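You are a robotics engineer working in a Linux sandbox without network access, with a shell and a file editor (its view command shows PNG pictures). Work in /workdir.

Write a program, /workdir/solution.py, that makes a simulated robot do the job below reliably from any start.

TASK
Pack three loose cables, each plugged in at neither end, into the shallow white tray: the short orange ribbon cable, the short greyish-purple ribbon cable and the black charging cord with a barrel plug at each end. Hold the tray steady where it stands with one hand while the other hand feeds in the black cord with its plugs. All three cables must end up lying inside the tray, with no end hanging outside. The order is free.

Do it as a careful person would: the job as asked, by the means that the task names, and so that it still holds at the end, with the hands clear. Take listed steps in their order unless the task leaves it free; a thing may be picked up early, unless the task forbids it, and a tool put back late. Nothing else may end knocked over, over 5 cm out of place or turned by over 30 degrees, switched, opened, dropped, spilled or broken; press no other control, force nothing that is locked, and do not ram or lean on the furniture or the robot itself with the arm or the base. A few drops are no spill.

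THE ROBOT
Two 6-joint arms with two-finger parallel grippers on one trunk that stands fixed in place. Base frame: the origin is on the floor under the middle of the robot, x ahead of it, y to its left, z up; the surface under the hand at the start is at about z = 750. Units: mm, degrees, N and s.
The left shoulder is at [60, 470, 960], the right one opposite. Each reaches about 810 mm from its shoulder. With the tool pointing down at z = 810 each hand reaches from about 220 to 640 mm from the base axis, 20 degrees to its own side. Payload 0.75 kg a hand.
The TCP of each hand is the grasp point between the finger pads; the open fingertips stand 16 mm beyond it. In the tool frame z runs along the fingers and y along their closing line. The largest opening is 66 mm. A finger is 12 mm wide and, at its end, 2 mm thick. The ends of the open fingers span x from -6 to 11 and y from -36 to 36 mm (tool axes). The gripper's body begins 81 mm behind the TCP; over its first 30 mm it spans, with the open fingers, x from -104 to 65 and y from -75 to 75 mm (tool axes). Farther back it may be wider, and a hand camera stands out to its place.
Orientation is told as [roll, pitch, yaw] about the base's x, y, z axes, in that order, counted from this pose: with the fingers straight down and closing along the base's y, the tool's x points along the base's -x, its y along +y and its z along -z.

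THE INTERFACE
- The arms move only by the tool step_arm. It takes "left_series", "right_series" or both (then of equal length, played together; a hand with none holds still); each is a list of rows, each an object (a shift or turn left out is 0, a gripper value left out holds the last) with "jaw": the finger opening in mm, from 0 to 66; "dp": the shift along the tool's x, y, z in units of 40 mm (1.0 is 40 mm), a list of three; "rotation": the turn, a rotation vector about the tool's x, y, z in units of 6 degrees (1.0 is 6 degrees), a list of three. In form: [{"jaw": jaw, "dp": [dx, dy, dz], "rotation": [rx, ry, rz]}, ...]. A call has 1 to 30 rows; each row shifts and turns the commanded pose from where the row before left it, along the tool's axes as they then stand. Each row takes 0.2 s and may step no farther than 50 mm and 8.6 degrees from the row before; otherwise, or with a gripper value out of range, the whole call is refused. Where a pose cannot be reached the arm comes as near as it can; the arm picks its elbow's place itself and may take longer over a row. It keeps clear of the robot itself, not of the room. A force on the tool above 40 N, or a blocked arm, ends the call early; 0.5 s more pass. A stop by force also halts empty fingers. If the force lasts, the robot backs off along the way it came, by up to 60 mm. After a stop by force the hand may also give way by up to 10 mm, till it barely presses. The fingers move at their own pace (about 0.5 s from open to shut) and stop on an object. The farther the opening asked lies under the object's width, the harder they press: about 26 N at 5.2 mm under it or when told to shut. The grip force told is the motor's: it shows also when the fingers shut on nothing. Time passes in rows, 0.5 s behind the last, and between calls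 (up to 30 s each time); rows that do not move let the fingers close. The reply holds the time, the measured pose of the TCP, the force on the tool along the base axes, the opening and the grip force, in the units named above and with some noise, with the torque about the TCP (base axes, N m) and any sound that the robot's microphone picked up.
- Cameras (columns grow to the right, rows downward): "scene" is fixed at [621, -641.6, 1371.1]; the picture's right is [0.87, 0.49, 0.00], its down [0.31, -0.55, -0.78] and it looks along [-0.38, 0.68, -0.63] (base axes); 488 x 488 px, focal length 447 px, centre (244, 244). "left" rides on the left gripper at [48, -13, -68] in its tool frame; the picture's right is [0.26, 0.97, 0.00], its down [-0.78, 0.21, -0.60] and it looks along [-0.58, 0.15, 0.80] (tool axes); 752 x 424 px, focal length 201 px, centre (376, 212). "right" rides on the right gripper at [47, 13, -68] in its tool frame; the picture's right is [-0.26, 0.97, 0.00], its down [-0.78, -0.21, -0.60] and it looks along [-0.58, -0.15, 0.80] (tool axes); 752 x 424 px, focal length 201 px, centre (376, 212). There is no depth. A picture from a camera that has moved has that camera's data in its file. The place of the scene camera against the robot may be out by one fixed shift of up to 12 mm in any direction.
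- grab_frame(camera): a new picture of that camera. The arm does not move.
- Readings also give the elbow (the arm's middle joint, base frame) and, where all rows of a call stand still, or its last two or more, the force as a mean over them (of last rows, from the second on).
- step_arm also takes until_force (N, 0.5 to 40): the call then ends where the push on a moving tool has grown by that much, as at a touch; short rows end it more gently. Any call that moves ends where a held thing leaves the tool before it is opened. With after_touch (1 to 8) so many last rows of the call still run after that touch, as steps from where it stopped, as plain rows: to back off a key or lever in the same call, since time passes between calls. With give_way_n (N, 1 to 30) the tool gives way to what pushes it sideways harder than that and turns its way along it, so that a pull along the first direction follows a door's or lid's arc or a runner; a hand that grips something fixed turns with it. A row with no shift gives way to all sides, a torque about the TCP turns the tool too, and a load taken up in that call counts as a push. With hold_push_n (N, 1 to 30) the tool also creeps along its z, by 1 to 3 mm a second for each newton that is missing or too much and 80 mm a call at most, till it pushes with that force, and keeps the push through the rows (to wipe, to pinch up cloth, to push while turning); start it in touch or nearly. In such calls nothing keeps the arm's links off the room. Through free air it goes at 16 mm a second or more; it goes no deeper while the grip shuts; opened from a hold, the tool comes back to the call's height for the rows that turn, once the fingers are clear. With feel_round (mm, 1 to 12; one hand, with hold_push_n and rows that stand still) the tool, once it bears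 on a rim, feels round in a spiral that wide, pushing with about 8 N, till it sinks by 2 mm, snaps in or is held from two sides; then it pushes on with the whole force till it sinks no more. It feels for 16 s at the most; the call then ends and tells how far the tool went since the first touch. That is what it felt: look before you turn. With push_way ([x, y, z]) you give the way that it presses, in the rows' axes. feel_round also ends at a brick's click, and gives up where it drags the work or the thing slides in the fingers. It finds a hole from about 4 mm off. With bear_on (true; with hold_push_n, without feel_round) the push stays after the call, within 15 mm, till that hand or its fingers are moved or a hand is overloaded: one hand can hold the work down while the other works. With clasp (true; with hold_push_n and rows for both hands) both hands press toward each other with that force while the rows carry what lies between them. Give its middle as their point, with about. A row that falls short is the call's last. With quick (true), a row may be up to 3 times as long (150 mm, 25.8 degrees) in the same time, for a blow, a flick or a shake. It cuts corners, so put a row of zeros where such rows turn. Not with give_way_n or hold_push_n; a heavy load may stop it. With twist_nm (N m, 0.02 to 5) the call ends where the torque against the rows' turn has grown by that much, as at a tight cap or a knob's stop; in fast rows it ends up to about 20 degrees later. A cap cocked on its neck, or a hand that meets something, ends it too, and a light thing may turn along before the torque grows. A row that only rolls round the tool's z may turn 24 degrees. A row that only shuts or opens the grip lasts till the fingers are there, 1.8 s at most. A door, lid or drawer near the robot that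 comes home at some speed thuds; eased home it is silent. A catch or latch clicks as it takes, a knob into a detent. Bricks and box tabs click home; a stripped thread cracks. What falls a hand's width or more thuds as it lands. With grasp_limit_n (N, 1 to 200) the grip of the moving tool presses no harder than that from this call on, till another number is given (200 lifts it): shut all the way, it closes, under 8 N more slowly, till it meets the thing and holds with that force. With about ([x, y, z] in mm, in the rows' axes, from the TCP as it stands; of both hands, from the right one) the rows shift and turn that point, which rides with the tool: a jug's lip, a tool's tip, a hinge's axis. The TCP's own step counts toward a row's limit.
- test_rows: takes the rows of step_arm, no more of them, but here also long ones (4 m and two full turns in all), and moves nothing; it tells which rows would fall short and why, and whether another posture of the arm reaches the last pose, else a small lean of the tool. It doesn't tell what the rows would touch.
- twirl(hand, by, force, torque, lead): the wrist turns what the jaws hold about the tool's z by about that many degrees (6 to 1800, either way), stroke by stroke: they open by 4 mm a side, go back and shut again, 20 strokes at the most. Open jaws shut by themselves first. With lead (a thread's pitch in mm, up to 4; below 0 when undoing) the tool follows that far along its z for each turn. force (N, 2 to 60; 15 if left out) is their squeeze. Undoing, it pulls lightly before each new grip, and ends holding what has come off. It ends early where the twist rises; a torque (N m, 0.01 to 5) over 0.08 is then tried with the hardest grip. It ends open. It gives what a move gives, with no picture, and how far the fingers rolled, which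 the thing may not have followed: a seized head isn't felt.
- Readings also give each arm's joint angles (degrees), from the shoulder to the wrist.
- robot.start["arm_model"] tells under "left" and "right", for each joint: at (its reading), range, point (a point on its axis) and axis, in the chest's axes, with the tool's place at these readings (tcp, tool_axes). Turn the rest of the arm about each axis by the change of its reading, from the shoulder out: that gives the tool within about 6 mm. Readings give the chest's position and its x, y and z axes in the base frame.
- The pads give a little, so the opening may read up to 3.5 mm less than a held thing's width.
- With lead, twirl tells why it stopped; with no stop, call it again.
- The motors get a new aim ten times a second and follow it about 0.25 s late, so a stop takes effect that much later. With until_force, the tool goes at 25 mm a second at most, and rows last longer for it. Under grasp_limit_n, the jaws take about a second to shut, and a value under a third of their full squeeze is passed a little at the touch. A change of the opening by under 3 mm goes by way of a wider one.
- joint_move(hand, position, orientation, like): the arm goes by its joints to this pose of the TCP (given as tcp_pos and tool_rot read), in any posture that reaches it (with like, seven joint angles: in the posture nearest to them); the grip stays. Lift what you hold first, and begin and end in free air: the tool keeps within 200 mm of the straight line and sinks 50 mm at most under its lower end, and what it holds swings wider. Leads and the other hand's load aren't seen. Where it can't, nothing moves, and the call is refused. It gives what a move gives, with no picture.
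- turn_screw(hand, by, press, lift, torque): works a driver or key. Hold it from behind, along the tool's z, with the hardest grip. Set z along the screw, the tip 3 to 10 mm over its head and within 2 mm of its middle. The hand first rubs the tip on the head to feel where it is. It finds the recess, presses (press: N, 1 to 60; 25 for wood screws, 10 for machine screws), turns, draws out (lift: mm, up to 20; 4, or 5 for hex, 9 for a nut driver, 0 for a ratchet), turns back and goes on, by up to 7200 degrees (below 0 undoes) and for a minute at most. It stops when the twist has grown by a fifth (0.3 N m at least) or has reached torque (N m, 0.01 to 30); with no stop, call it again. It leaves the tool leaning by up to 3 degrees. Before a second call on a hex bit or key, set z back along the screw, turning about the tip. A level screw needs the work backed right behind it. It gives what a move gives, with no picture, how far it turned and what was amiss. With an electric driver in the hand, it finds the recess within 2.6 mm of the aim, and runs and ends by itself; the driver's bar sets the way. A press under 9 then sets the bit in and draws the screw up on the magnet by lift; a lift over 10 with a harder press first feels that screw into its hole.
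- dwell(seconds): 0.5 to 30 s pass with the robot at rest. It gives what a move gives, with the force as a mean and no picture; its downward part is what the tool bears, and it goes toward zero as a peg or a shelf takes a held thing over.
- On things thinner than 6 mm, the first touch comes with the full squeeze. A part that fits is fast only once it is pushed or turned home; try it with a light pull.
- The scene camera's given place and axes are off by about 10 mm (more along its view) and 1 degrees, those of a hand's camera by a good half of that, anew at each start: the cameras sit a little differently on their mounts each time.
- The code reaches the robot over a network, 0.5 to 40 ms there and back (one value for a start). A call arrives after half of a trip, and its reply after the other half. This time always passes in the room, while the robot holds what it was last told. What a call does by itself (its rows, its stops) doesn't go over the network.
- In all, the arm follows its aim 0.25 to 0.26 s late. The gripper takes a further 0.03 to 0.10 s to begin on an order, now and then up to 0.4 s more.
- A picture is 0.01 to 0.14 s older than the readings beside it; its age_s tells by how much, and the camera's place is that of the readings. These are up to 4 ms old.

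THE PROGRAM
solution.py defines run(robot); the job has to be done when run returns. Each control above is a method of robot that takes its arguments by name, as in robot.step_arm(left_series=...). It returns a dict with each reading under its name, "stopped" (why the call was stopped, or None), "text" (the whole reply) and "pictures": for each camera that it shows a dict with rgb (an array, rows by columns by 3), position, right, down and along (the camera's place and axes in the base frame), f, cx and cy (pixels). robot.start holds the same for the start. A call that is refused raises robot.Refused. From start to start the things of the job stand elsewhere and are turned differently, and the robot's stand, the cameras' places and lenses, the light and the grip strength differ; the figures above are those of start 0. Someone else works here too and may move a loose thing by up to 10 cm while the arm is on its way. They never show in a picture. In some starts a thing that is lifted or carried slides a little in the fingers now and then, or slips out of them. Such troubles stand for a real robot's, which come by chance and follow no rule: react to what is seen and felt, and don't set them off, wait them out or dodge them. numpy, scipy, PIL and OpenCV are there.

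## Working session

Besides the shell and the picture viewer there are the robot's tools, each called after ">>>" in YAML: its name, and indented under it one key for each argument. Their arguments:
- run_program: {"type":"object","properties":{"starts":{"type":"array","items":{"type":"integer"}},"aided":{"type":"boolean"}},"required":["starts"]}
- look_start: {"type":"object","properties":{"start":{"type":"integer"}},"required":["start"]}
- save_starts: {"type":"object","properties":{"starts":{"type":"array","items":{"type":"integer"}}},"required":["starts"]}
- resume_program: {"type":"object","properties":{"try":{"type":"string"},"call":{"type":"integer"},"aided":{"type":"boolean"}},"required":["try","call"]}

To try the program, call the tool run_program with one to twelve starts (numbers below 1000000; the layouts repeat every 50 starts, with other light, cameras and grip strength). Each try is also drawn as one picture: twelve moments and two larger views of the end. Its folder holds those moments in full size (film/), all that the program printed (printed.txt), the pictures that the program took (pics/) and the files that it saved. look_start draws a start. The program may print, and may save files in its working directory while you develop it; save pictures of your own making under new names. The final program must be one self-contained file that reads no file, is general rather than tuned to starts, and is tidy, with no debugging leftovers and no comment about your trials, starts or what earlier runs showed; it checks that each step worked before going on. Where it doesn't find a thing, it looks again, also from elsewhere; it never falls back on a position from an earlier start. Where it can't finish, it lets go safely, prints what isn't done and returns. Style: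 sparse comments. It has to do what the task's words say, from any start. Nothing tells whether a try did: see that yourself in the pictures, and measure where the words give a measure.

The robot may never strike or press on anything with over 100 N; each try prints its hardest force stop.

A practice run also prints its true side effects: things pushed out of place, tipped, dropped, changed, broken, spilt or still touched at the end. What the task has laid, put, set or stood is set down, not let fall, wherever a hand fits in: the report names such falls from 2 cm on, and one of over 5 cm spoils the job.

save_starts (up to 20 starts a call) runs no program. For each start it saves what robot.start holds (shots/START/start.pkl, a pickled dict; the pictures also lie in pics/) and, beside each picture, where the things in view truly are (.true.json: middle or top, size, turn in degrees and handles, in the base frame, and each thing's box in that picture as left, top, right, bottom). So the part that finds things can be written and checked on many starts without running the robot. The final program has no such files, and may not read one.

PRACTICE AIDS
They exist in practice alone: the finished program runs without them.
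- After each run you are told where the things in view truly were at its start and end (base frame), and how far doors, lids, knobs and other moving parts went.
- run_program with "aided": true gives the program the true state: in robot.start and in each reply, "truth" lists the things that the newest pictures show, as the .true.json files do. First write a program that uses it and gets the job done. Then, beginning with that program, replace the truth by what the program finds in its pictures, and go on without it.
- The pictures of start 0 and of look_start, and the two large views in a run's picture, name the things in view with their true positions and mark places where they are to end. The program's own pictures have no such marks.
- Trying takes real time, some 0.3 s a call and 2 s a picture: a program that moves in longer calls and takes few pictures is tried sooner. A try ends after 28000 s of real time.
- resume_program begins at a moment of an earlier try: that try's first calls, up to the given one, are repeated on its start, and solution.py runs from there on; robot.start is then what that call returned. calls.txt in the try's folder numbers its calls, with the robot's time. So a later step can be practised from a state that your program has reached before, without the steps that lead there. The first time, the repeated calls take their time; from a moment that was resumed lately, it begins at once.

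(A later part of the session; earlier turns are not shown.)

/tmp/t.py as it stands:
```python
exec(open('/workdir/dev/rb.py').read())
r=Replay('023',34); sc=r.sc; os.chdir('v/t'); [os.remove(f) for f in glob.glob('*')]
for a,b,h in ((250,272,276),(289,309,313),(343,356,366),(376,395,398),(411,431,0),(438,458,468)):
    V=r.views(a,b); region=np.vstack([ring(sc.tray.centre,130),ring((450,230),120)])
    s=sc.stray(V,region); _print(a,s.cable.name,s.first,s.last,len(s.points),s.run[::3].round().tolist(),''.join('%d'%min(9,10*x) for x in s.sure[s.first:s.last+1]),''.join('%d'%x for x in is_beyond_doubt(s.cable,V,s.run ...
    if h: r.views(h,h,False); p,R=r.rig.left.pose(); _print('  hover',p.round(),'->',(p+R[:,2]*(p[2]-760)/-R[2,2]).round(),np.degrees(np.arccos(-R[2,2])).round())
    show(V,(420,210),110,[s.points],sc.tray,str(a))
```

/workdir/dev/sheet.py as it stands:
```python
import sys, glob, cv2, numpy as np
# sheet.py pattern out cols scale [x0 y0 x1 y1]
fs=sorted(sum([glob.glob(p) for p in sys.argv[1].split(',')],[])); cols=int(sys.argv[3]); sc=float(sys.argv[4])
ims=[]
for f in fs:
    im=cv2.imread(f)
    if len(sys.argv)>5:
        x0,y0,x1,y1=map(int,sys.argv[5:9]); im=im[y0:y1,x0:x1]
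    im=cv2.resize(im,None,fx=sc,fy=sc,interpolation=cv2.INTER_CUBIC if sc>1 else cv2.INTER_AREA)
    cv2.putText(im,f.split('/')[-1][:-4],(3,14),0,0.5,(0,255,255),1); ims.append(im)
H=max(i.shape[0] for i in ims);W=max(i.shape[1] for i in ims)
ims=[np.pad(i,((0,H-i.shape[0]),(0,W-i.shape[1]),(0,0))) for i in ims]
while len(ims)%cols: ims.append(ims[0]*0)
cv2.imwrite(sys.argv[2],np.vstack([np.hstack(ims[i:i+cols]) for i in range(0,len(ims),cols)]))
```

```bash
cd /workdir; head -c 29000 src/70_job.py
```

```text
FLOOR = TABLE + 2
RELEASE = FLOOR + 12
CARRY = TABLE + 44


def pinch_spots(points, sure, others):
    """Each point's heading, and the cost of doubt and of other strands that the fingers would meet there."""
    n = np.arange(len(points))
    headings = heading(points[np.minimum(n + 2, n[-1])] - points[np.maximum(n - 2, 0)])
    costs = 8 * (0.55 - ndimage.minimum_filter1d(sure, 3)).clip(0)
    above = (norm(points[:, None, :2] - points[:, :2]) < 18) * (points[:, 2] - points[:, 2:])
    costs += (above.max(1) - 12).clip(0) / 8
    for strands, price in ((points, 0.7), (others, 2.5)):
        d = strands - points[:, None]
        along, across = (np.abs((d * way(headings + a)[:, None]).sum(-1)) for a in (0, 90))
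        met = np.clip((13 - along) / 4, 0, 1) * np.clip((JAW / 2 + 9 - across) / 4, 0, 1) * (d[..., 2] > -16)
        if strands is points:
            met = met * (np.abs(n[:, None] - n) > 4)
        costs += price * met.max(1, initial=0)
    return headings, costs


def plug_of(points):
    """Where to pinch the plug at the first point, and its heading."""
    k = min(5, len(points) - 1)
    return (points[k // 2] + points[(k + 1) // 2]) / 2, heading(points[0] - points[k])


def dragged(points, path):
    """Where a limp cord lies after its nearer end has been led along a path."""
    chain = resample(min(points, points[::-1], key=lambda p: norm(p[0] - path[0])), 12)
    for head in resample(path, 12):
        chain[0] = head
        for a, b in zip(chain[:-1], chain[1:]):
            b += unit(a - b) * max(0, norm(a - b) - 12)
    return chain


class Job:
    def __init__(self, robot):
        self.rig = Rig(robot)
        self.scene = Scene(self.rig)
        self.left, self.right = self.rig.arms
        self.misses, self.last_hand, self.flattened, self.views = [], None, 0, []

    def level_under(self, point):
        """How deep the fingertips go to pinch a cable at this point."""
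        depth = self.scene.tray.outside(point)
        return at_height(point, max(FLOOR if depth < 0 else TABLE, point[2] - 8))

    def doubt(self, point):
        """Keeps the fingers from trying again where they have failed."""
        return 3.0 * sum(norm((point - miss)[:2]) < 9 for miss in self.misses)

    def carry(self, arm, marks):
        return Carry(self.rig, arm, self.scene.tray, marks)

    def lift(self, arm, point, h, place, spin, height):
        """A carry that lifts a point of a cable with heading h to this height, turns it and lowers it to a place."""
        p = self.level_under(point)
        return self.carry(arm, [(p, h), (at_height(p, height), h), (at_height(place, height), h + spin),
                                (place, h + spin)])

    def grasp(self, carry, cable, points):
        if carry is None:
            raise Trouble('there is no way to take hold of %s' % cable.name)
        self.misses.append(carry.points[0])
        carry.hover(JAW)
        near = points[norm((points - carry.points[0])[:, :2]) < 22]
        if not self.scene.is_unchanged(self.rig.snap(carry.arm), cable, near):
            raise Trouble('something has been moved')
        carry.approach()
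        carry.pinch(0.8 if cable is self.scene.cord else -1)
        self.last_hand = carry.arm

    def move(self, carry, cable, points, press=False):
        """Takes a cable along a carry and sets or presses it down; the hand ends open and clear."""
        self.grasp(carry, cable, points)
        carry.take(range(1, len(carry.points)))
        if press:
            self.rig.sink(carry.arm, FLOOR + 2)
        self.rig.let_go(carry.arm)
        if not self.rig.is_empty(carry.arm):
            carry.take([-1])
            self.rig.let_go(carry.arm, 30)
        self.misses.pop()

    def attempt(self, step, *arguments):
        """Runs a step; where it goes wrong, sets down what is held and frees the hands."""
        try:
            return step(*arguments)
        except Trouble as trouble:
            print('Setback:', trouble)
            self.free_hands()

    def shift(self, step, cable, *arguments):
        """Attempts a step that moves a cable, then looks where that has got to."""
        self.last_hand = None
        expected = self.attempt(step, *arguments)
        if expected is None:
            self.unhold()
            if self.last_hand is not None:
                expected = np.vstack([cable.points, self.last_hand.pose()[0]])
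            self.scene.see_tray()
        self.locate(cable, expected, cable.points)

    def locate(self, cable, *guesses):
        for _ in range(3):
            try:
                return self.scene.find(cable, *guesses)
            except Stuck as stuck:
                print('Setback:', stuck)
                self.attempt(self.wipe_off)
                guesses = [ring(self.scene.tray.centre, 40)]
        raise Trouble('%s does not come off the fingers' % cable.name)

    def wipe_off(self):
        """Leaves in the tray what hangs on the left hand's fingers."""
        tray = self.scene.tray
        carry = self.carry(self.left, [(tray.world((x, 0), FLOOR + 3), tray.yaw + 90) for x in (0, 25, -25, 0)])
        if np.isinf(carry.cost):
            raise Trouble('there is no way to wipe the fingers off')
        carry.hover(None)
        carry.approach()
        self.rig.jaws(self.left, 30)
        carry.take(range(1, len(carry.points)))
        self.rig.let_go(self.left)

    def free_hands(self):
        for arm in self.rig.arms:
            if arm.pose()[0][2] < TABLE + 50 and not (arm is self.right and self.scene.holding):
                if 0.4 < arm.width < 11:
                    with suppress(Trouble):
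                        self.rig.sink(arm, RELEASE)
                self.rig.let_go(arm)

    def hazard(self, line):
        """The cost of leading the fingers along a line near or beyond the edge of the bare table."""
        return 5 * (max(0, 1 - self.scene.room_at(line).min(initial=99) / 30)) ** 2

    def lanes(self):
        """Ways on bare table past the tray to its left, as (cost, corners)."""
        tray = self.scene.tray
        outline = tray.sides(2, TABLE)
        (near, right, _), (far, left, _) = outline.min(0), outline.max(0)
        lanes = []
        for gap in (20, 28, 36, 46):
            for x in (near - gap, far + gap):
                for end in (240, 270, 300, 330, 360):
                    corners = np.array([(x, right - 30, 0), (x, left + 20, 0), (end, left + 170, 0),
                                        (end, tray.centre[1] + 505, 0)]) + (TABLE + 12) * UP
                    cost = (self.hazard(resample(corners, 10)) + (46 - gap) / 15 + abs(end - x) / 150
                            + abs(end - 310) / 100 + max(0, 215 - x) / 10)
                    lanes.append((cost, corners))
        return sorted(lanes, key=lambda lane: lane[0])

    def drag(self, points, corners):
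        """The cost and the marks of leading the plug at the first point through corners."""
        p, h = plug_of(points)
        p = self.level_under(p)
        marks = [(p, h), (at_height(p, max(p[2], corners[0][2])), h)]
        for a, b in zip([marks[-1][0]] + list(corners[:-1]), corners):
            h += wrap(heading(b - a) - h)
            marks += [(a + (b - a) * min(0.9, 45 / norm(b - a)), h), (b, h)]
        line = resample(np.array([p for p, _ in marks[1:]]), 10)
        if self.scene.tray.outside(line[3:]).min(initial=99) < 14:
            return np.inf, marks
        return len(line) / 15 + self.hazard(line[6:]) + np.ptp([h for _, h in marks]) / 200 + self.doubt(p), marks

    def is_tangled(self, ribbon):
        if self.scene.is_in(ribbon):
            return False
        return cKDTree(self.scene.cord.points[:, :2]).query(with_ends(ribbon.points, 20)[:, :2])[0].min() < 8

    def untangle(self, ribbon):
        """The left hand pins the ribbon while the right one draws the cord clear of it."""
        scene, cord = self.scene, self.scene.cord.points
        headings, costs = pinch_spots(ribbon.points, ribbon.sure, scene.others(ribbon))
        room = cKDTree(cord[:, :2]).query(ribbon.points[:, :2])[0].clip(max=30)
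        options = [(costs[i] + self.doubt(p) + (30 - room[i]) / 20, [(self.level_under(p), headings[i])] * 2)
                   for i, p in list(enumerate(ribbon.points))[2:-2]]
        self.rig.park(self.right)
        self.grasp(easiest(options, lambda marks: self.carry(self.left, marks)), ribbon, ribbon.points)
        self.misses.pop()
        self.rig.jaws(self.left, 0, wait=0, grasp_limit_n=200)
        middle = ribbon.points.mean(0)
        options = [self.drag(points, [np.array([x, middle[1] - 530, TABLE + 10])])
                   for points in (cord, cord[::-1]) for x in (270, 320, 370)]
        carry = easiest(options, lambda marks: self.carry(self.right, marks))
        self.move(carry, scene.cord, cord)
        self.rig.let_go(self.left)
        return dragged(cord, carry.points)

    def stow(self, ribbon):
        """Lays a ribbon in the tray in the shape that it has."""
        tray, points = self.scene.tray, ribbon.points
        shape, others = with_ends(points, 22), self.scene.others(ribbon)
        headings, costs = pinch_spots(points, ribbon.sure, others)
        places = tray.world([(x, y) for x in range(-48, 49, 8) for y in range(-24, 25, 8)])
        taken = cKDTree(others[:, :2])
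        options = []
        for i in range(2, len(points) - 2, 2):
            hang = (norm(shape - points[i]).max() / 60) ** 2 + ((i - len(points) / 2) * STRIDE / 50) ** 2
            for spin in range(-150, 181, 30):
                laid = (shape - points[i]) @ turn(np.radians(spin) * UP).T + places[:, None]
                margin = -tray.outside(laid).max(1)
                crowd = np.maximum(0, 1 - taken.query(laid[..., :2])[0] / 20).mean(1)
                fit = np.maximum(0, (20 - margin) / 9) ** 2 + 4 * crowd - np.abs(tray.local(laid.mean(1))[:, 0]) / 50
                options.append((costs[i] + self.doubt(points[i]) + hang + fit.min() + abs(spin) / 300,
                                i, spin, places[fit.argmin()]))

        def make(i, spin, place):
            return self.lift(self.left, points[i], headings[i], at_height(place, RELEASE), spin, CARRY + 28)
        self.rig.park(self.right)
        self.move(easiest(options, make, tries=16, enough=1.5), ribbon, points)
        return ring(tray.centre, 40)

    def is_far(self, point, reach=650):
        return norm((point - self.left.shoulder)[:2]) > reach

    def hand_over(self, ribbon):
        """The right hand lays a ribbon within the left hand's reach."""
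        points, others = ribbon.points, self.scene.others(ribbon)
        headings, costs = pinch_spots(points, ribbon.sure, others)
        options = []
        for spot in (np.array([x, y, RELEASE]) for x in (260, 300, 340, 380) for y in (-70, -30, 10)):
            room = min(self.scene.tray.outside(spot), norm((others - spot)[:, :2]).min())
            price = max(0, 80 - room) / 12 + abs(spot[0] - 330) / 80 + abs(spot[1]) / 80 + 2 * self.is_far(spot, 570)
            options += [(price + costs[i] + self.doubt(points[i]) + abs(i - len(points) / 2) / 8, i, spot)
                        for i in range(2, len(points) - 2, 2)]
        self.rig.park(self.left)
        carry = easiest(options, lambda i, spot: self.lift(self.right, points[i], headings[i], spot, 0, CARRY))
        self.move(carry, ribbon, points)
        return ring(carry.points[-1], 40)

    def fetch(self):
        """Drags the cord round the tray to the left hand's side; the right hand brings it within reach first.

        The cord would take the tray along at the corner, so it goes on from there only while the tray is held.
        """
        cord, lanes = self.scene.cord, self.lanes()
        ends = (cord.points, cord.points[::-1])
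        options = []
        for points in ends:
            for price, corners in [] if self.is_far(points[0]) else lanes[:12]:
                ahead = corners[:, 1] - points[0][1] > [-40, 40, 40, 40]
                route = corners[ahead & [True, True, self.scene.holding, self.scene.holding]]
                if len(route):
                    cost, marks = self.drag(points, route)
                    options.append((cost + price, marks))
        if not self.scene.holding:
            self.rig.park(self.right)
        carry = easiest(options, lambda marks: self.carry(self.left, marks), enough=9)
        if carry is None:
            self.unhold()
            entry = lanes[0][1][0]
            routes = [[np.array([x, min(entry[1] - 20, 0), TABLE + 10])] for x in (300, 350, 400)]
            routes += [[corners[0], corners[0] * [1, 0, 1] + [0, 30, 0]] for _, corners in lanes[:3] if entry[1] < 0]
            options = [(cost + abs(route[-1][0] - entry[0]) / 200, marks) for points in ends for route in routes
                       if not self.is_far(route[-1]) for cost, marks in [self.drag(points, route)]]
            self.rig.park(self.left)
            carry = easiest(options, lambda marks: self.carry(self.right, marks))
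        self.move(carry, cord, cord.points)
        return dragged(cord.points, carry.points)

    def hold(self, cable):
        """The right hand pinches a wall of the tray, or bears on its rim where that is out of reach."""
        rig, arm = self.rig, self.right
        rig.park(self.left)
        holds = best_holds(rig, self.scene.tray, cable, self.doubt)
        if not holds:
            raise Trouble('the right hand does not reach the tray')
        p, R, pinches = holds[0]
        rig.travel(arm, rig.joints(arm, p + 50 * unit(UP - R[:, 2]), R), jaw=22 if pinches else 0, wait=1)
        if not self.scene.is_unchanged(rig.snap(arm)):
            raise Trouble('the tray has been moved')
        self.misses.append(p)
        rig.slide(arm, p + 18 * UP)
        rig.settle(arm)
        rig.slide(arm, p + (0 if pinches else 3) * UP, speed=5, free=False)
        if pinches:
            rig.sink(arm, p[2] + 1)
            rig.jaws(arm, 0, wait=4, grasp_limit_n=8)
            self.scene.holding = arm.width > 1
            rig.jaws(arm, 0, wait=0, grasp_limit_n=200)
        else:
            self.scene.holding = rig.descend(arm, p[2] - 8, 7) and arm.pose()[0][2] < p[2] + 6
        if not self.scene.holding:
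            raise Trouble('the right hand has missed the rim')
        self.misses.pop()

    def unhold(self):
        if self.scene.holding:
            self.rig.let_go(self.right, JAW * (self.right.width > 0.8))
            self.scene.holding = False

    def wind_in(self, tail, loose):
        """A carry that rolls the tail, which begins with its free end, into a loop in the tray."""
        tray = self.scene.tray
        p, h = plug_of(tail)
        p = self.level_under(p)
        line = heading(tray.centre - tail[-1 if not loose else 0])
        headings = np.unwrap(heading(tail[:-3] - tail[3:])[::-1], period=360)
        curl = wrap(headings[0] - line) + headings[-1] - headings[0]
        slack = 170 if loose else run_length(tail)[-1] - norm(tail[-1] - tray.centre) + 30
        wanted, radius = np.clip(np.degrees(slack / 28), 60, 400), np.clip(slack / 8, 12, 26)
        options = []
        for sense in (1, -1):
            for total in np.clip(wanted - sense * curl, 0, 325) * np.array([1, 0.88, 0.75, 0.6, 0.4]):
                for beyond in (70, 35, 0) if loose else (0,):
                    cost = abs(wanted - sense * curl - total) / 40 + loose * (70 - beyond) / 50
                    options.append((cost, sense, total, beyond))

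        def make(sense, total, beyond):
            start = p + radius * way(h + sense * 90)
            marks = [(p, h), (at_height(p, CARRY), h)]
            if loose:
                start = tray.centre + beyond * way(line)
            for t in np.linspace(0, 1, 13):
                a = h + sense * total * t
                hub = start + (tray.centre - start) * min(1, t / 0.85)
                marks.append((at_height(hub + radius * way(a - sense * 90), CARRY - 12 * t ** 3), a))
            marks.append((at_height(marks[-1][0], RELEASE), marks[-1][1]))
            return self.carry(self.left, marks)
        return easiest(options, make, enough=8)

    def tuck_in(self, stray):
        """A carry that lifts a bight over the rim, by its apex or as near to that as the fingers fit."""
        tray, points = self.scene.tray, stray.points
        depth, local = tray.outside(points), tray.local(points)
        apex = stray.first + tray.outside(stray.run).argmax()
        most = max(0, depth[apex])
        headings, costs = pinch_spots(points, stray.sure, np.zeros((0, 3)))
        costs += (depth[apex] - depth).clip(0) / 9 + 4 * (self.scene.room_at(points) < 6) * (depth > 0)
        inset, room = np.maximum(tray.HALF - 32 - most / 2, 0), tray.HALF - 22
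        inward = np.clip(local[apex], -inset, inset) - local[apex]
        options = []
        for i in range(max(stray.first - 12, 1), min(stray.last + 13, len(points) - 1)):
            place = tray.world(np.clip(local[i] + inward, -room, room))
            for spin in (0,) if most < 30 else (-170, 170, -120, 120):
                cost = costs[i] + self.doubt(points[i]) + abs(i - apex) / 12 + (most >= 30) * (170 - abs(spin)) / 50
                options.append((cost, i, spin, place))

        def make(i, spin, place):
            height = max(CARRY, points[i][2] - 8)
            return self.lift(self.left, points[i], headings[i], at_height(place, RELEASE), spin, height)
        return easiest(options, make, tries=24, enough=2.5)

    def lay_over(self, stray):
        """A carry that takes the top of a standing loop sideways and down, to the side where it finds room."""
        tray, points = self.scene.tray, stray.points
        headings, costs = pinch_spots(points, stray.sure, np.zeros((0, 3)))
        heights, room = points[:, 2] - RELEASE, tray.HALF - 20
        apex = stray.first + stray.run[:, 2].argmax()
        costs += (heights[apex] - heights) / 4 + np.abs(np.gradient(heights))
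        low = np.r_[0, np.flatnonzero(heights < 0), len(points) - 1]
        foot = (points[low[low <= apex].max()] + points[low[low >= apex].min()]) / 2
        options = []
        for i, side in product(range(max(stray.first - 4, 1), min(stray.last + 5, len(points) - 1)), (90, -90)):
            across = way(headings[i] + side)
            lean = (points[i] - foot) @ across
            shift = 0.8 * np.hypot(lean, heights[i] + 8) - lean
            wish = tray.local(points[i] + shift * across)
            place = np.clip(wish, -room, room)
            marks = [(self.level_under(points[i]), headings[i]), (tray.world(place, RELEASE), headings[i])]
            options.append((costs[i] + self.doubt(points[i]) + norm(wish - place) / 8 + shift / 25, marks))
        return easiest(options, lambda marks: self.carry(self.left, marks), tries=24, enough=2.5)

    def feed(self, stray):
        points, tray, carry = stray.points, self.scene.tray, None
        tails = [points[:stray.last + 1]] if stray.first == 0 else []
        tails += [points[stray.first:][::-1]] if stray.last == len(points) - 1 else []
        tails = sorted((t for t in tails if len(t) > 5), key=lambda t: tray.outside(t[0]))
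        standing = tray.outside(stray.run).max() < -3
        if standing:
            self.flattened += 1
            carry = self.lay_over(stray)
        elif len(tails) == 2 and len(points) * STRIDE > 330:
            carry = self.wind_in(tails[0][:60], True)
        elif tails and tray.outside(tails[-1][0]) > 10:
            carry = self.wind_in(tails[-1], False)
        self.move(carry or self.tuck_in(stray), stray.cable, points, standing)
        return True

    def next_stray(self, known=None):
        """Looks at the tray, and at these points of a cable outside it, for what is still to be brought in or down."""
        scene = self.scene
        near = [] if known is None else known[norm(known - scene.tray.centre) < 330]
        also = about(near, 15) if len(near) else ring(scene.tray.centre, 55, 45)
        self.views = views = scene.see_tray(also, least=7)
        region = np.vstack([ring(scene.tray.centre, 130), also])
        for looks in range(3):
            stray = scene.stray(views, region)
            if stray is None:
                return scene.standing_loop(views, Tray.RIM + 8 + 4 * max(0, self.flattened - 3))
            ends = stray.points[[0, -1]] if looks == 0 else unsure_ends(stray.points, views, region)
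            ends = ends[scene.tray.outside(ends) > 20]
            if len(ends) == 0 or looks == 2:
                return stray
            views += scene.look(ring(ends[0], 70))
            region = np.vstack([region, ring(ends[0], 120)])

    def pack_ribbon(self, ribbon):
        scene, handed = self.scene, False
        for _ in range(10):
            if scene.is_in(ribbon):
                return
            tangled = self.is_tangled(ribbon)
            handed = self.is_far(ribbon.points.mean(0), 650 if tangled or handed else 590)
            if handed:
                self.shift(self.hand_over, ribbon, ribbon)
                if tangled:
                    self.locate(scene.cord, scene.cord.points)
            elif tangled:
                self.shift(self.untangle, scene.cord, ribbon)
                self.locate(ribbon, ribbon.points)
            else:
                self.shift(self.stow, ribbon, ribbon)
        if not scene.is_in(ribbon):
            raise Trouble('%s is not in the tray' % ribbon.name)

    def fetch_cord(self):
        """Brings the cord to the left hand's side; gives what is to be fed in."""
        scene, cord = self.scene, self.scene.cord
        for _ in range(9):
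            depth = scene.tray.outside(cord.points)
            if depth.min() < -3:
                return self.next_stray(cord.points)
            if cord.points[:, 1].min() > scene.tray.centre[1]:
                return Stray(cord, cord.points, cord.sure, 0, len(depth) - 1)
            if cord.points[[0, -1], 1].max() > scene.tray.sides(-20, TABLE)[:, 1].max():
                self.hold_tray(cord.points)
            self.shift(self.fetch, cord)
        raise Trouble('the black cord could not be brought to the tray')

    def hold_tray(self, cable):
        """Holds the tray at a place clear of these points of a cable."""
        for attempt in range(6):
            if self.scene.holding:
                return
            if attempt:
                self.scene.see_tray()
            self.attempt(self.hold, cable)
        if not self.scene.holding:
            raise Trouble('the tray could not be held')

    def feed_cord(self, stray):
        """Brings in one stray after the other, till none is left or the hold has to be changed."""
        failures = 0
        for _ in range(12):
            failures = 0 if self.attempt(self.feed, stray) else failures + 1
            stray = self.next_stray(stray.run if failures or len(stray.run) > 70 else None)
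            if stray is None or failures > 1 or norm((stray.run - self.right.pose()[0])[:, :2]).min() < 30:
                return

    def missing(self):
        """The cables that the last look does not show in the tray."""
        scene = self.scene
        region = ring(scene.tray.centre, 60)
        shown = [scene.trace(c, self.views, region, level=0.25 if c is scene.cord else 0.16)[1] for c in scene.cables]
        return [c for c, seen in zip(scene.cables, shown) if not (seen and scene.is_in(c))]

    def make_round(self, stray):
        """Feeds in a known stray, or else takes up each cable in turn; gives the next stray and the cables left."""
        scene = self.scene
        if stray is None:
            for ribbon in (scene.purple, scene.orange):
                self.attempt(self.pack_ribbon, ribbon)
            stray = self.attempt(self.fetch_cord)
        if stray is not None:
            self.hold_tray(stray.run)
            self.attempt(self.feed_cord, stray)
        self.unhold()
        stray = self.next_stray()
        if stray is not None:
            return stray, [stray.cable]
        undone = self.missing()
        for cable in undone:
            self.attempt(self.locate, cable, cable.points)
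        return None, undone

    def work(self):
        """Does the job; gives the names of the cables that don't lie in the tray at the end."""
        views = survey(self.rig)
        try:
            self.scene.take_stock(views)
        except Trouble as trouble:
            print('Setback:', trouble)
            self.scene.take_stock(views)
        stray, undone = None, self.scene.cables
        for _ in range(7):
            stray, undone = self.attempt(self.make_round, stray) or (None, undone)
            if not undone:
                break
        return [cable.name for cable in undone]
```

```bash
cd /workdir; tail -c +29001 src/70_job.py; cat src/90_run.py; cat dev/dump.py dev/rb.py dev/ed.py dev/mk.sh dev/lg.sh
```

```text
def run(robot):
    job = Job(robot)
    try:
        undone = job.work()
        print('Not wholly lying in the tray: ' + ', '.join(undone) if undone else 'All three cables lie in the tray.')
    except (Trouble, robot.Refused) as trouble:
        print('The cables are not all packed:', trouble)
    finally:
        for step in (job.free_hands, job.unhold, lambda: job.rig.park(job.right), lambda: job.rig.park(job.left)):
            with suppress(Trouble, robot.Refused):
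                step()


import pickle, time, re
CAP=1900
np.set_printoptions(precision=1, suppress=True, linewidth=200)
def dump(name, rig, views, **extra):
    out=[]
    for v in views:
        d={k:x for k,x in v.__dict__.items() if k in ('K','q','jaw','other_q','other_jaw','on_tool')}
        d['rgb']=v.rgb.astype(np.uint8); d['hand']=v.arm.hand; out.append(d)
    st=dict(rig.robot.start); st['pictures']={c:{k:x for k,x in p.items() if k!='rgb'} for c,p in st['pictures'].items()}
    pickle.dump(dict(start=st,views=out,cal=[(a.offset,a.mount) for a in rig.arms],**extra),open(name,'wb'))
def load(name):
    D=pickle.load(open(name,'rb'))
    class R: start=D['start']
    rig=Rig(R)
    for a,(o,m) in zip(rig.arms,D['cal']): a.offset,a.mount=o,m
    V=[]
    for d in D['views']:
        v=View.__new__(View); v.__dict__.update(d); v.rgb=v.rgb.astype(np.float32)
        v.arm=rig.left if d['hand']=='left' else rig.right; v.other=rig.other(v.arm)
        v.place(v.arm.offset,v.arm.mount); v.mask_arms(); V.append(v)
    if 'cal/' not in name: align(V)
    return rig,V,D
import os
def quick_start(robot):
    n=int(os.getcwd().split('start')[-1].split('_')[0]); f=f'/workdir/cal/{n}.pkl'
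    rig=Rig(robot)
    if not os.path.exists(f): dump(f,rig,survey(rig))
    r2,V,D=load(f)
    for a,(o,m) in zip(rig.arms,D['cal']): a.offset,a.mount=o,m
    return n,rig,V[:16]
def mosaic(V,g,z=753):
    st=0;W=0
    for v in V:
        f=np.dstack([v.flatten(v.masked(v.rgb[...,k]),g,z) for k in range(3)])
        d=g.points(z)-v.eye; w=((-d[...,2]/norm(d))**6/norm(d)**2*np.isfinite(f[...,0]))**3
        st=st+np.nan_to_num(f)*w[...,None];W=W+w
    return np.ascontiguousarray((st/(W[...,None]+1e-40))[:,:,::-1].astype(np.uint8))
COUNT=[0]
def show(V,c,r,paths=(),tray=None,text='',marks=None,z=756):
    g=Grid(np.array(c[:2])-r,np.array(c[:2])+r,r/200); im=mosaic(V,g,z)
    def px(p): x,y=g.cells(p); return int(round(399-y)),int(round(399-x))
    im=np.ascontiguousarray(im[:400,:400].transpose(1,0,2)[::-1,::-1])
    if tray is not None:
        for p in tray.sides(-2.5,750): cv2.circle(im,px(p),0,(255,0,255),-1)
    for P,col in zip(paths,((0,255,0),(255,255,0),(0,0,255))):
        if P is None: continue
        for p in P[::2]: cv2.circle(im,px(p),1,col,-1)
        for p in P[::10]: cv2.putText(im,'%d'%(p[2]-750),(px(p)[0]+5,px(p)[1]),0,0.4,(0,255,255),1)
    if marks is not None:
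        for p,h in zip(*marks): cv2.arrowedLine(im,px(p),px(p+8*way(h)),(255,0,0),1,tipLength=0.3)
    cv2.putText(im,text,(3,392),0,0.45,(255,255,255),1)
    cv2.imwrite('m%02d.png'%COUNT[0],im); COUNT[0]+=1
_send=Rig.send
def _logged(self,rows,**o):
    ok=False
    try:
        _send(self,rows,**o); ok=True
    finally:
      with open('moves.txt','a') as f:
        for a in rows:
            p=a.pose()[0]; g=a.goal()[0]
            print(LAST.get('calls'),a.hand[0],len(rows[a]),'goal',g,'err',p-g,'F',a.force,'w',a.width,o or '','' if ok else 'STOP',file=f)
Rig.send=_logged
LAST={'calls':0,'clock':0}
class Counted:
    def __init__(s,r): s.r=r; s.start=r.start; s.Refused=r.Refused
    def __getattr__(s,k):
        def f(**a):
            LAST['calls']+=1; r=getattr(s.r,k)(**a); LAST['clock']=r.get('clock',LAST['clock'])
            odd=[l for l in r.get('text','').split('\n') if l.strip() and not re.match(r'(clock|left_|right_|chest|sound|\w+ joints allow)',l)]
            odd=[l for l in odd if not l.startswith("stops so far")]
            if odd and k!='grab_frame' and not r.get('stopped'): log('TEXT',' | '.join(odd)[:300])
            if re.search(r'sound[^\n]*(thud|click|crack)',r.get('text','')): log('SOUND',re.search(r'sound[^\n]*',r['text']).group(0)[:200])
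            if LAST['clock']>CAP and not LAST.get('capped'): LAST['capped']=1; log('CAP'); raise RuntimeError('dev cap')
            if 'truth' in r: LAST['truth']=r['truth']
            return r
        return f
import glob
def stage(job,name,stray=None):
    sc=job.scene
    st=dict(job.rig.robot.start); st['pictures']={c:{k:x for k,x in p.items() if k!='rgb'} for c,p in st['pictures'].items()}
    D=dict(start=st,arms=[a.__dict__ for a in job.rig.arms],tray=(*sc.tray.centre[:2],sc.tray.yaw),wood=sc.wood,holding=sc.holding,
        cables=[(c.points,c.sure) for c in sc.cables],clock=LAST['clock'],calls=LAST['calls'],name=name,
        stray=stray and (sc.cables.index(stray.cable),)+tuple(stray[1:]))
    pickle.dump(D,open('stage_%d_%s.pkl'%(LAST['calls'],name),'wb'))
def restore(job,D):
    sc=job.scene
    for a,d in zip(job.rig.arms,D['arms']): a.__dict__.update(d)
    sc.tray,sc.wood,sc.holding=Tray(*D['tray']),D['wood'],D['holding']
    for c,(p,s) in zip(sc.cables,D['cables']): c.points,c.sure=p,s
    return D['stray'] and Stray(sc.cables[D['stray'][0]],*D['stray'][1:])
def hooks():
    _field=Scene.field
    def field(self,cable,views,region,*a,**k):
        LAST['V'],LAST['region']=views,region
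        return _field(self,cable,views,region,*a,**k)
    Scene.field=field
    def pic(sc,P,text,close=False):
        R=LAST['region']; c=(R.min(0)+R.max(0))/2; r=(R.max(0)-R.min(0))[:2].max()/2+30
        if close and (P is None or norm(P-sc.tray.centre).max()<125): c,r=sc.tray.centre,125
        if len(LAST['V'])<16: dump('v%02d.pkl'%COUNT[0],sc.rig,LAST['V'],c=at_height(c,750),r=r,region=R,tray=(*sc.tray.centre[:2],sc.tray.yaw))
        show(LAST['V'],c,r,[P],sc.tray,'%d '%LAST['calls']+text)
    _trace=Scene.trace
    def trace(self,cable,views,region,step=1.5,share=1.0,level=0.25):
        P,w=_trace(self,cable,views,region,step,share,level)
        if not w: log('m%02d'%COUNT[0],'NOT WHOLE',cable.name[4:10],None if P is None else len(P)*4)
        if (step<2 and views is not LAST['job'].views) or not w: pic(self,P,'%s %s %s'%(cable.name[4:10],None if P is None else len(P)*4,w))
        return P,w
    Scene.trace=trace
    _next=Job.next_stray
    def nxt(self,*a):
        s=_next(self,*a)
        t='no stray' if s is None else '%s %d..%d/%d out%.0f h%.0f'%(s.cable.name[4:10],s.first,s.last,len(s.points),self.scene.tray.outside(s.run).max(),s.run[:,2].max()-750)
        log('m%02d'%COUNT[0],t,'tray',self.scene.tray.centre[:2],'%.0f'%self.scene.tray.yaw); pic(self.scene,None if s is None else s.points,t,True); return s
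    Job.next_stray=nxt
    _grasp=Job.grasp
    def grasp(self,carry,cable,*a):
        if carry is not None: log(LAST['step'],cable.name[4:10],carry.arm.hand[0],'cost %.1f'%carry.cost,carry.points[0],carry.points[-1][:2],'yaw %.0f %+.0f'%(carry.yaws[0],carry.yaws[-1]-carry.yaws[0]),carry.leans[0],carry.leans[-1])
        _grasp(self,carry,cable,*a); log('   w',carry.arm.width,'z %.1f'%(carry.arm.pose()[0][2]-carry.pose(0)[0][2]))
    Job.grasp=grasp
    def wrapped(name):
        f=getattr(Job,name)
        def g(self,*a):
            LAST['step']=name
            if name in ('feed','hold','fetch','stow','untangle'): stage(self,name,a[0] if name=='feed' else None)
            r=f(self,*a)
            if name=='hold': log('hold',self.right.pose()[0],'w',self.right.width,'lean %.0f'%np.degrees(np.arccos(-self.right.pose()[1][2,2])))
            return r
        setattr(Job,name,g)
    for name in ('feed','hold','fetch','stow','untangle','wind_in','tuck_in','lay_over','wipe_off','hand_over'): wrapped(name)
_print=print
def log(*a):
    with open('log.txt','a') as f: _print(LAST['calls'],'%.0fs'%LAST['clock'],*a,file=f)
def print(*a,**k):
    if not k and os.path.exists('moves.txt'): log(*a)
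    _print(*a,**k)
_survey=survey; _run=run; _Job=Job
def run(robot):
    global survey, Job
    hooks(); robot=Counted(robot); n=int(os.getcwd().split('start')[-1].split('_')[0]); clock=robot.start.get('clock',0)
    if clock>1:
        for f in sorted(glob.glob('/workdir/runs/*_start%d/stage_*.pkl'%n)+glob.glob('/workdir/runs/*_start%d_*/stage_*.pkl'%n))[::-1]:
            D=pickle.load(open(f,'rb'))
            if abs(D['clock']-clock)<0.35: break
        else: raise RuntimeError('no stage at %s'%clock)
        now=robot.start; robot.start=D['start']; job=Job(robot); stray=restore(job,D); LAST['calls']=D['calls']
        for a in job.rig.arms: a.read(now)
        survey=lambda rig: None; job.scene.take_stock=lambda V: None; LAST['job']=job
        if D['name']=='feed':
            job.feed_cord(stray); job.unhold(); job.next_stray(); print([c.name for c in job.missing()]); job.rig.park(job.left); return
    else:
        job=Job(robot); LAST['job']=job; f=f'/workdir/cal/{n}.pkl'
        def survey(rig):
            if not os.path.exists(f):
                V=_survey(rig); dump(f,rig,V); return V
            r2,V,D=load(f)
            for a,(o,m) in zip(rig.arms,D['cal']): a.offset,a.mount=o,m
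            return V[-16:]
    Job=lambda robot: job
    _run(robot)
    if ARCHES: arches(LAST['job'])
ARCHES=2
CAP=3200
def arches(job):
    sc=job.scene
    for k in range(ARCHES):
        log('--- ARCH',k)
        try:
            job.missing(); P,S=sc.cord.points,sc.cord.sure
            job.hold_tray(ring(sc.tray.centre,10)); job.flattened=0
            H,C=pinch_spots(P,S,np.zeros((0,3)))
            opts=[(C[i]+abs(i-len(P)*(0.4,0.6)[k%2])/12,i) for i in range(4,len(P)-4)]
            def make(i):
                p=job.level_under(P[i]); c=(p+at_height(sc.tray.centre,p[2]))/2; sp=(110,-110)[k%2]
                return job.carry(job.left,[(p,H[i]),(at_height(c,800),H[i]),(at_height(c,800),H[i]+sp),(at_height(c,782),H[i]+sp)])
            LAST['step']='arch'; job.attempt(job.move,easiest(opts,make,tries=20),sc.cord,P)
            s=job.next_stray()
            if s: job.attempt(job.feed_cord,s)
        except Trouble as t: log('trouble',t)
    job.unhold(); job.next_stray(); job.rig.park(job.right); job.rig.park(job.left)
import sys,glob,json
exec(''.join(open(f).read() for f in sorted(glob.glob('/workdir/src/*.py')))+open('/workdir/dev/dump.py').read())
class Replay:
    def __init__(s,run,n):
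        s.dir='/workdir/runs/%s_start%s/pics/'%(run,n)
        class R: start=pickle.load(open('/workdir/shots/%s/start.pkl'%n,'rb'))
        s.job=Job(R); s.rig=s.job.rig; s.sc=s.job.scene
        s.files=[(int(os.path.basename(f).split('_')[0]),f.split('_')[-1][:-5],f) for f in sorted(glob.glob(s.dir+'*_left.json')+glob.glob(s.dir+'*_right.json'))]
        s.files=[f for f in s.files if f[0]>0]
        V=s.views(1,s.files[15][0],False); _print('cal',calibrate(V,s.rig.arms)); s.V0=V
        s.sc.tray=find_tray(V); g=s.rig.ground; g.note(plain(grounds(V,g.grid,s.sc.tray)[0],g.grid))
    def put(s,h,f):
        arm=s.rig.left if h=='left' else s.rig.right; j=json.load(open(f))
        A=Rotation.from_matrix(np.array([j['right'],j['down'],j['along']]).T).as_matrix(); R=A@arm.camera[1].T; p=np.array(j['position'])-R@arm.camera[0]
        arm.q=s.rig.joints(arm,p,R); arm.aim=arm.q.copy(); arm.width=0.5; return arm,j
    def views(s,a,b,al=True):
        V=[]
        for n,h,f in s.files:
            if n>b: break
            arm,j=s.put(h,f)
            if n>=a:
                j['rgb']=cv2.imread(f[:-4]+'png')[...,::-1]; V.append(View(j,arm,s.rig.other(arm)))
        if al: align(V); s.sc.tray=fit_rim(V,s.sc.tray) or s.sc.tray
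        return V
def sub(f,a,b):
    s=open(f).read(); assert s.count(a)==1,(f,a,s.count(a)); open(f,'w').write(s.replace(a,b))
def between(f,a,b,new):
    s=open(f).read(); i=s.index(a); j=s.index(b,i) if b else len(s); open(f,'w').write(s[:i]+new+s[j:])
#!/bin/bash
cd /workdir; cat src/*.py dev/dump.py "$@" > solution.py; python -c "import solution"
#!/bin/bash
for d in "$@"; do echo "== $d"; grep -v "joints allow a turn" $d/log.txt | sed 's/  */ /g; s/\[ /[/g; s/\. / /g; s/\.\]/]/g' | awk '/^[0-9]+ [0-9]+s w /{printf " | w%s z%s", $4,$6; next}{printf "\n%s", substr($0,1,135)}' | head -${N:-60}; echo; done
```

```bash
cd /workdir; sed -i "0,/src\/25_shape.py/s//src\/30_view.py/" /tmp/e.py; grep -n "class Grid" src/*.py; grep -n "def where" src/*.py; grep -n "\.where(" src/*.py | grep -v np.where; python3 /tmp/e.py && diff -r src src_023; mkdir -p v/t; time python3 /tmp/t.py
```

```text
src/30_view.py:2:class Grid:
src/30_view.py:19:    def where(self, mask):
diff -r src/30_view.py src_023/30_view.py
19,38c19,20
< 
< class Ground:
<     """Where the table is bare; elsewhere things may stand on it."""
< 
<     def __init__(self):
<         self.grid = Grid((120, -700), (680, 900), 4.0)
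<         self.room = np.full(self.grid.size[::-1], 99.0)
< 
<     def note(self, bare):
<         self.room = self.grid.step * (ndimage.distance_transform_edt(bare) - ndimage.distance_transform_edt(~bare)) + 6
< 
<     def room_at(self, points):
<         """How far points lie within the bare part."""
<         cells = self.grid.cells(points)
<         return ndimage.map_coordinates(self.room, [cells[..., 1], cells[..., 0]], order=1, cval=-99)
< 
<     def intrusion(self, centres, radii):
<         """How far balls dip into the space that things off the bare part may take."""
<         relief = np.clip(1.6 * (-self.room_at(centres) - 12), 0, 80)
<         return np.where(relief > 0, TABLE + relief - centres[..., 2] + radii, 0).max(-1).clip(0)
---
>     def where(self, mask):
>         return self.world(np.argwhere(mask)[:, ::-1])
diff -r src/40_rig.py src_023/40_rig.py
32d31
<         self.ground = Ground()
136c135
<         """Cost of poses by joint limits and nearness to the plate, the table, its clutter and the other arm."""
---
>         """Cost of poses by joint limits and nearness to the plate, the table and the other arm."""
145,146c144
<         clutter = ((self.ground.intrusion(centres, radii) / 4) ** 2).clip(max=25)
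<         return q, arm.strain(q) + clutter + np.where(gap < 0, np.inf, 2 * np.maximum(0, 1 - gap / 22) ** 2)
---
>         return q, arm.strain(q) + np.where(gap < 0, np.inf, 2 * np.maximum(0, 1 - gap / 22) ** 2)
182d179
<         dip = max(self.ground.intrusion(*balls_at(*arm.forward(q)[:2], arm.width)) for q in (start, path[-1])) + 4
188,189c185,186
<                 if (p[2] < floor or slab_gap(*hand) < 3 or self.ground.intrusion(*hand) > dip
<                         or min(gap_between(part, obstacle) for part in (hand, forearm_balls(arm, q))) < 4):
---
>                 if (p[2] < floor or slab_gap(*hand) < 3 or gap_between(hand, obstacle) < 4
>                         or gap_between(forearm_balls(arm, q), obstacle) < 4):
diff -r src/58_scene.py src_023/58_scene.py
66,67c66,68
<         self.room_at = rig.ground.room_at
<         self.tray, self.holding = None, False
---
>         self.ground = Grid((120, -700), (680, 900), 4.0)
>         self.tray, self.wood = None, None
>         self.holding = False
75,76c76,78
<         ground = self.rig.ground
<         ground.note(plain(grounds(views, ground.grid, self.tray)[0], ground.grid))
---
>         wood = plain(grounds(views, self.ground, self.tray)[0], self.ground)
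>         inward, outward = ndimage.distance_transform_edt(wood), ndimage.distance_transform_edt(~wood)
>         self.wood = self.ground.step * (inward - outward) + 6
80a83,87
> 
>     def room_at(self, points):
>         """How far points lie within the bare part of the table."""
>         cells = self.ground.cells(points)
>         return ndimage.map_coordinates(self.wood, [cells[..., 1], cells[..., 0]], order=1, cval=-99)
cal 0.7049677952800044
250 the black cord 0 43 65 [[481.0, 286.0, 754.0], [481.0, 274.0, 754.0], [484.0, 263.0, 752.0], [488.0, 252.0, 752.0], [494.0, 241.0, 752.0], [492.0, 230.0, 752.0], [482.0, 223.0, 752.0], [471.0, 220.0, 752.0], [459.0, 216.0, 752.0], [449.0, 212.0, 754.0], [439.0, 205.0, 754.0], [430.0, 198.0, 759.0], [421.0, 192.0, 763.0], [411.0, 186.0, 766.0], [400.0, 181.0, 768.0]] 43410101000680780000000000456877788676652231 01100000000111110000000000111111111111111010
  hover [451. 210. 809.] -> [451. 210. 760.] 0.0
289 the black cord 0 19 53 [[456.0, 221.0, 756.0], [446.0, 214.0, 754.0], [437.0, 207.0, 756.0], [428.0, 200.0, 759.0], [419.0, 193.0, 764.0], [410.0, 187.0, 767.0], [400.0, 181.0, 769.0]] 38775655655543434351 11111111111111111111
  hover [481. 276. 806.] -> [481. 276. 760.] 0.0
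343 the black cord 33 76 95 [[395.0, 178.0, 769.0], [406.0, 182.0, 769.0], [415.0, 190.0, 767.0], [420.0, 200.0, 767.0], [428.0, 208.0, 762.0], [436.0, 216.0, 760.0], [446.0, 221.0, 762.0], [456.0, 219.0, 769.0], [452.0, 209.0, 772.0], [445.0, 200.0, 774.0], [438.0, 193.0, 780.0], [429.0, 186.0, 782.0], [418.0, 180.0, 782.0], [408.0, 175.0, 782.0], [397.0, 170.0, 782.0]] 04873752485623323327722667664213423233221000 11111111000000000000000000000000000000000000
  hover [426. 179. 818.] -> [419. 172. 760.] 10.0
376 the black cord 0 36 71 [[481.0, 258.0, 752.0], [484.0, 247.0, 752.0], [490.0, 237.0, 752.0], [482.0, 229.0, 752.0], [470.0, 227.0, 752.0], [458.0, 226.0, 752.0], [447.0, 222.0, 754.0], [438.0, 214.0, 754.0], [430.0, 206.0, 758.0], [421.0, 199.0, 762.0], [413.0, 191.0, 765.0], [404.0, 185.0, 769.0], [394.0, 178.0, 770.0]] 3001670870000000047636456364563231551 1101110110000000011111111111111110111
  hover [442. 227. 804.] -> [442. 227. 760.] 0.0
411 the black cord 15 61 110 [[391.0, 167.0, 767.0], [396.0, 178.0, 768.0], [404.0, 186.0, 766.0], [412.0, 195.0, 764.0], [417.0, 205.0, 761.0], [423.0, 215.0, 757.0], [429.0, 225.0, 754.0], [436.0, 234.0, 752.0], [447.0, 235.0, 752.0], [450.0, 224.0, 752.0], [443.0, 214.0, 754.0], [436.0, 206.0, 758.0], [427.0, 198.0, 762.0], [418.0, 192.0, 765.0], [407.0, 188.0, 769.0], [398.0, 180.0, 769.0]] 11014221457777877775887446787767755867867443551 00111111111111111111111111111111111111111111111
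438 the black cord 41 80 81 [[393.0, 175.0, 770.0], [401.0, 183.0, 769.0], [409.0, 191.0, 764.0], [415.0, 200.0, 761.0], [420.0, 211.0, 760.0], [426.0, 220.0, 755.0], [432.0, 230.0, 752.0], [442.0, 236.0, 752.0], [451.0, 230.0, 752.0], [446.0, 219.0, 752.0], [439.0, 210.0, 754.0], [432.0, 202.0, 758.0], [423.0, 195.0, 763.0], [413.0, 189.0, 767.0]] 1554643224455566567765667777798585534557 1111101111111111111111111111111111111111
  hover [431. 195. 806.] -> [426. 189. 760.] 10.0
real	1m41.378s
user	1m50.854s
sys	0m5.722s
```

```bash
cd /workdir; ls v/t; python3 dev/sheet.py 'v/t/m*.png' v/s.png 3 1.2
```

```text
m00.png
m01.png
m02.png
m03.png
m04.png
m05.png
```

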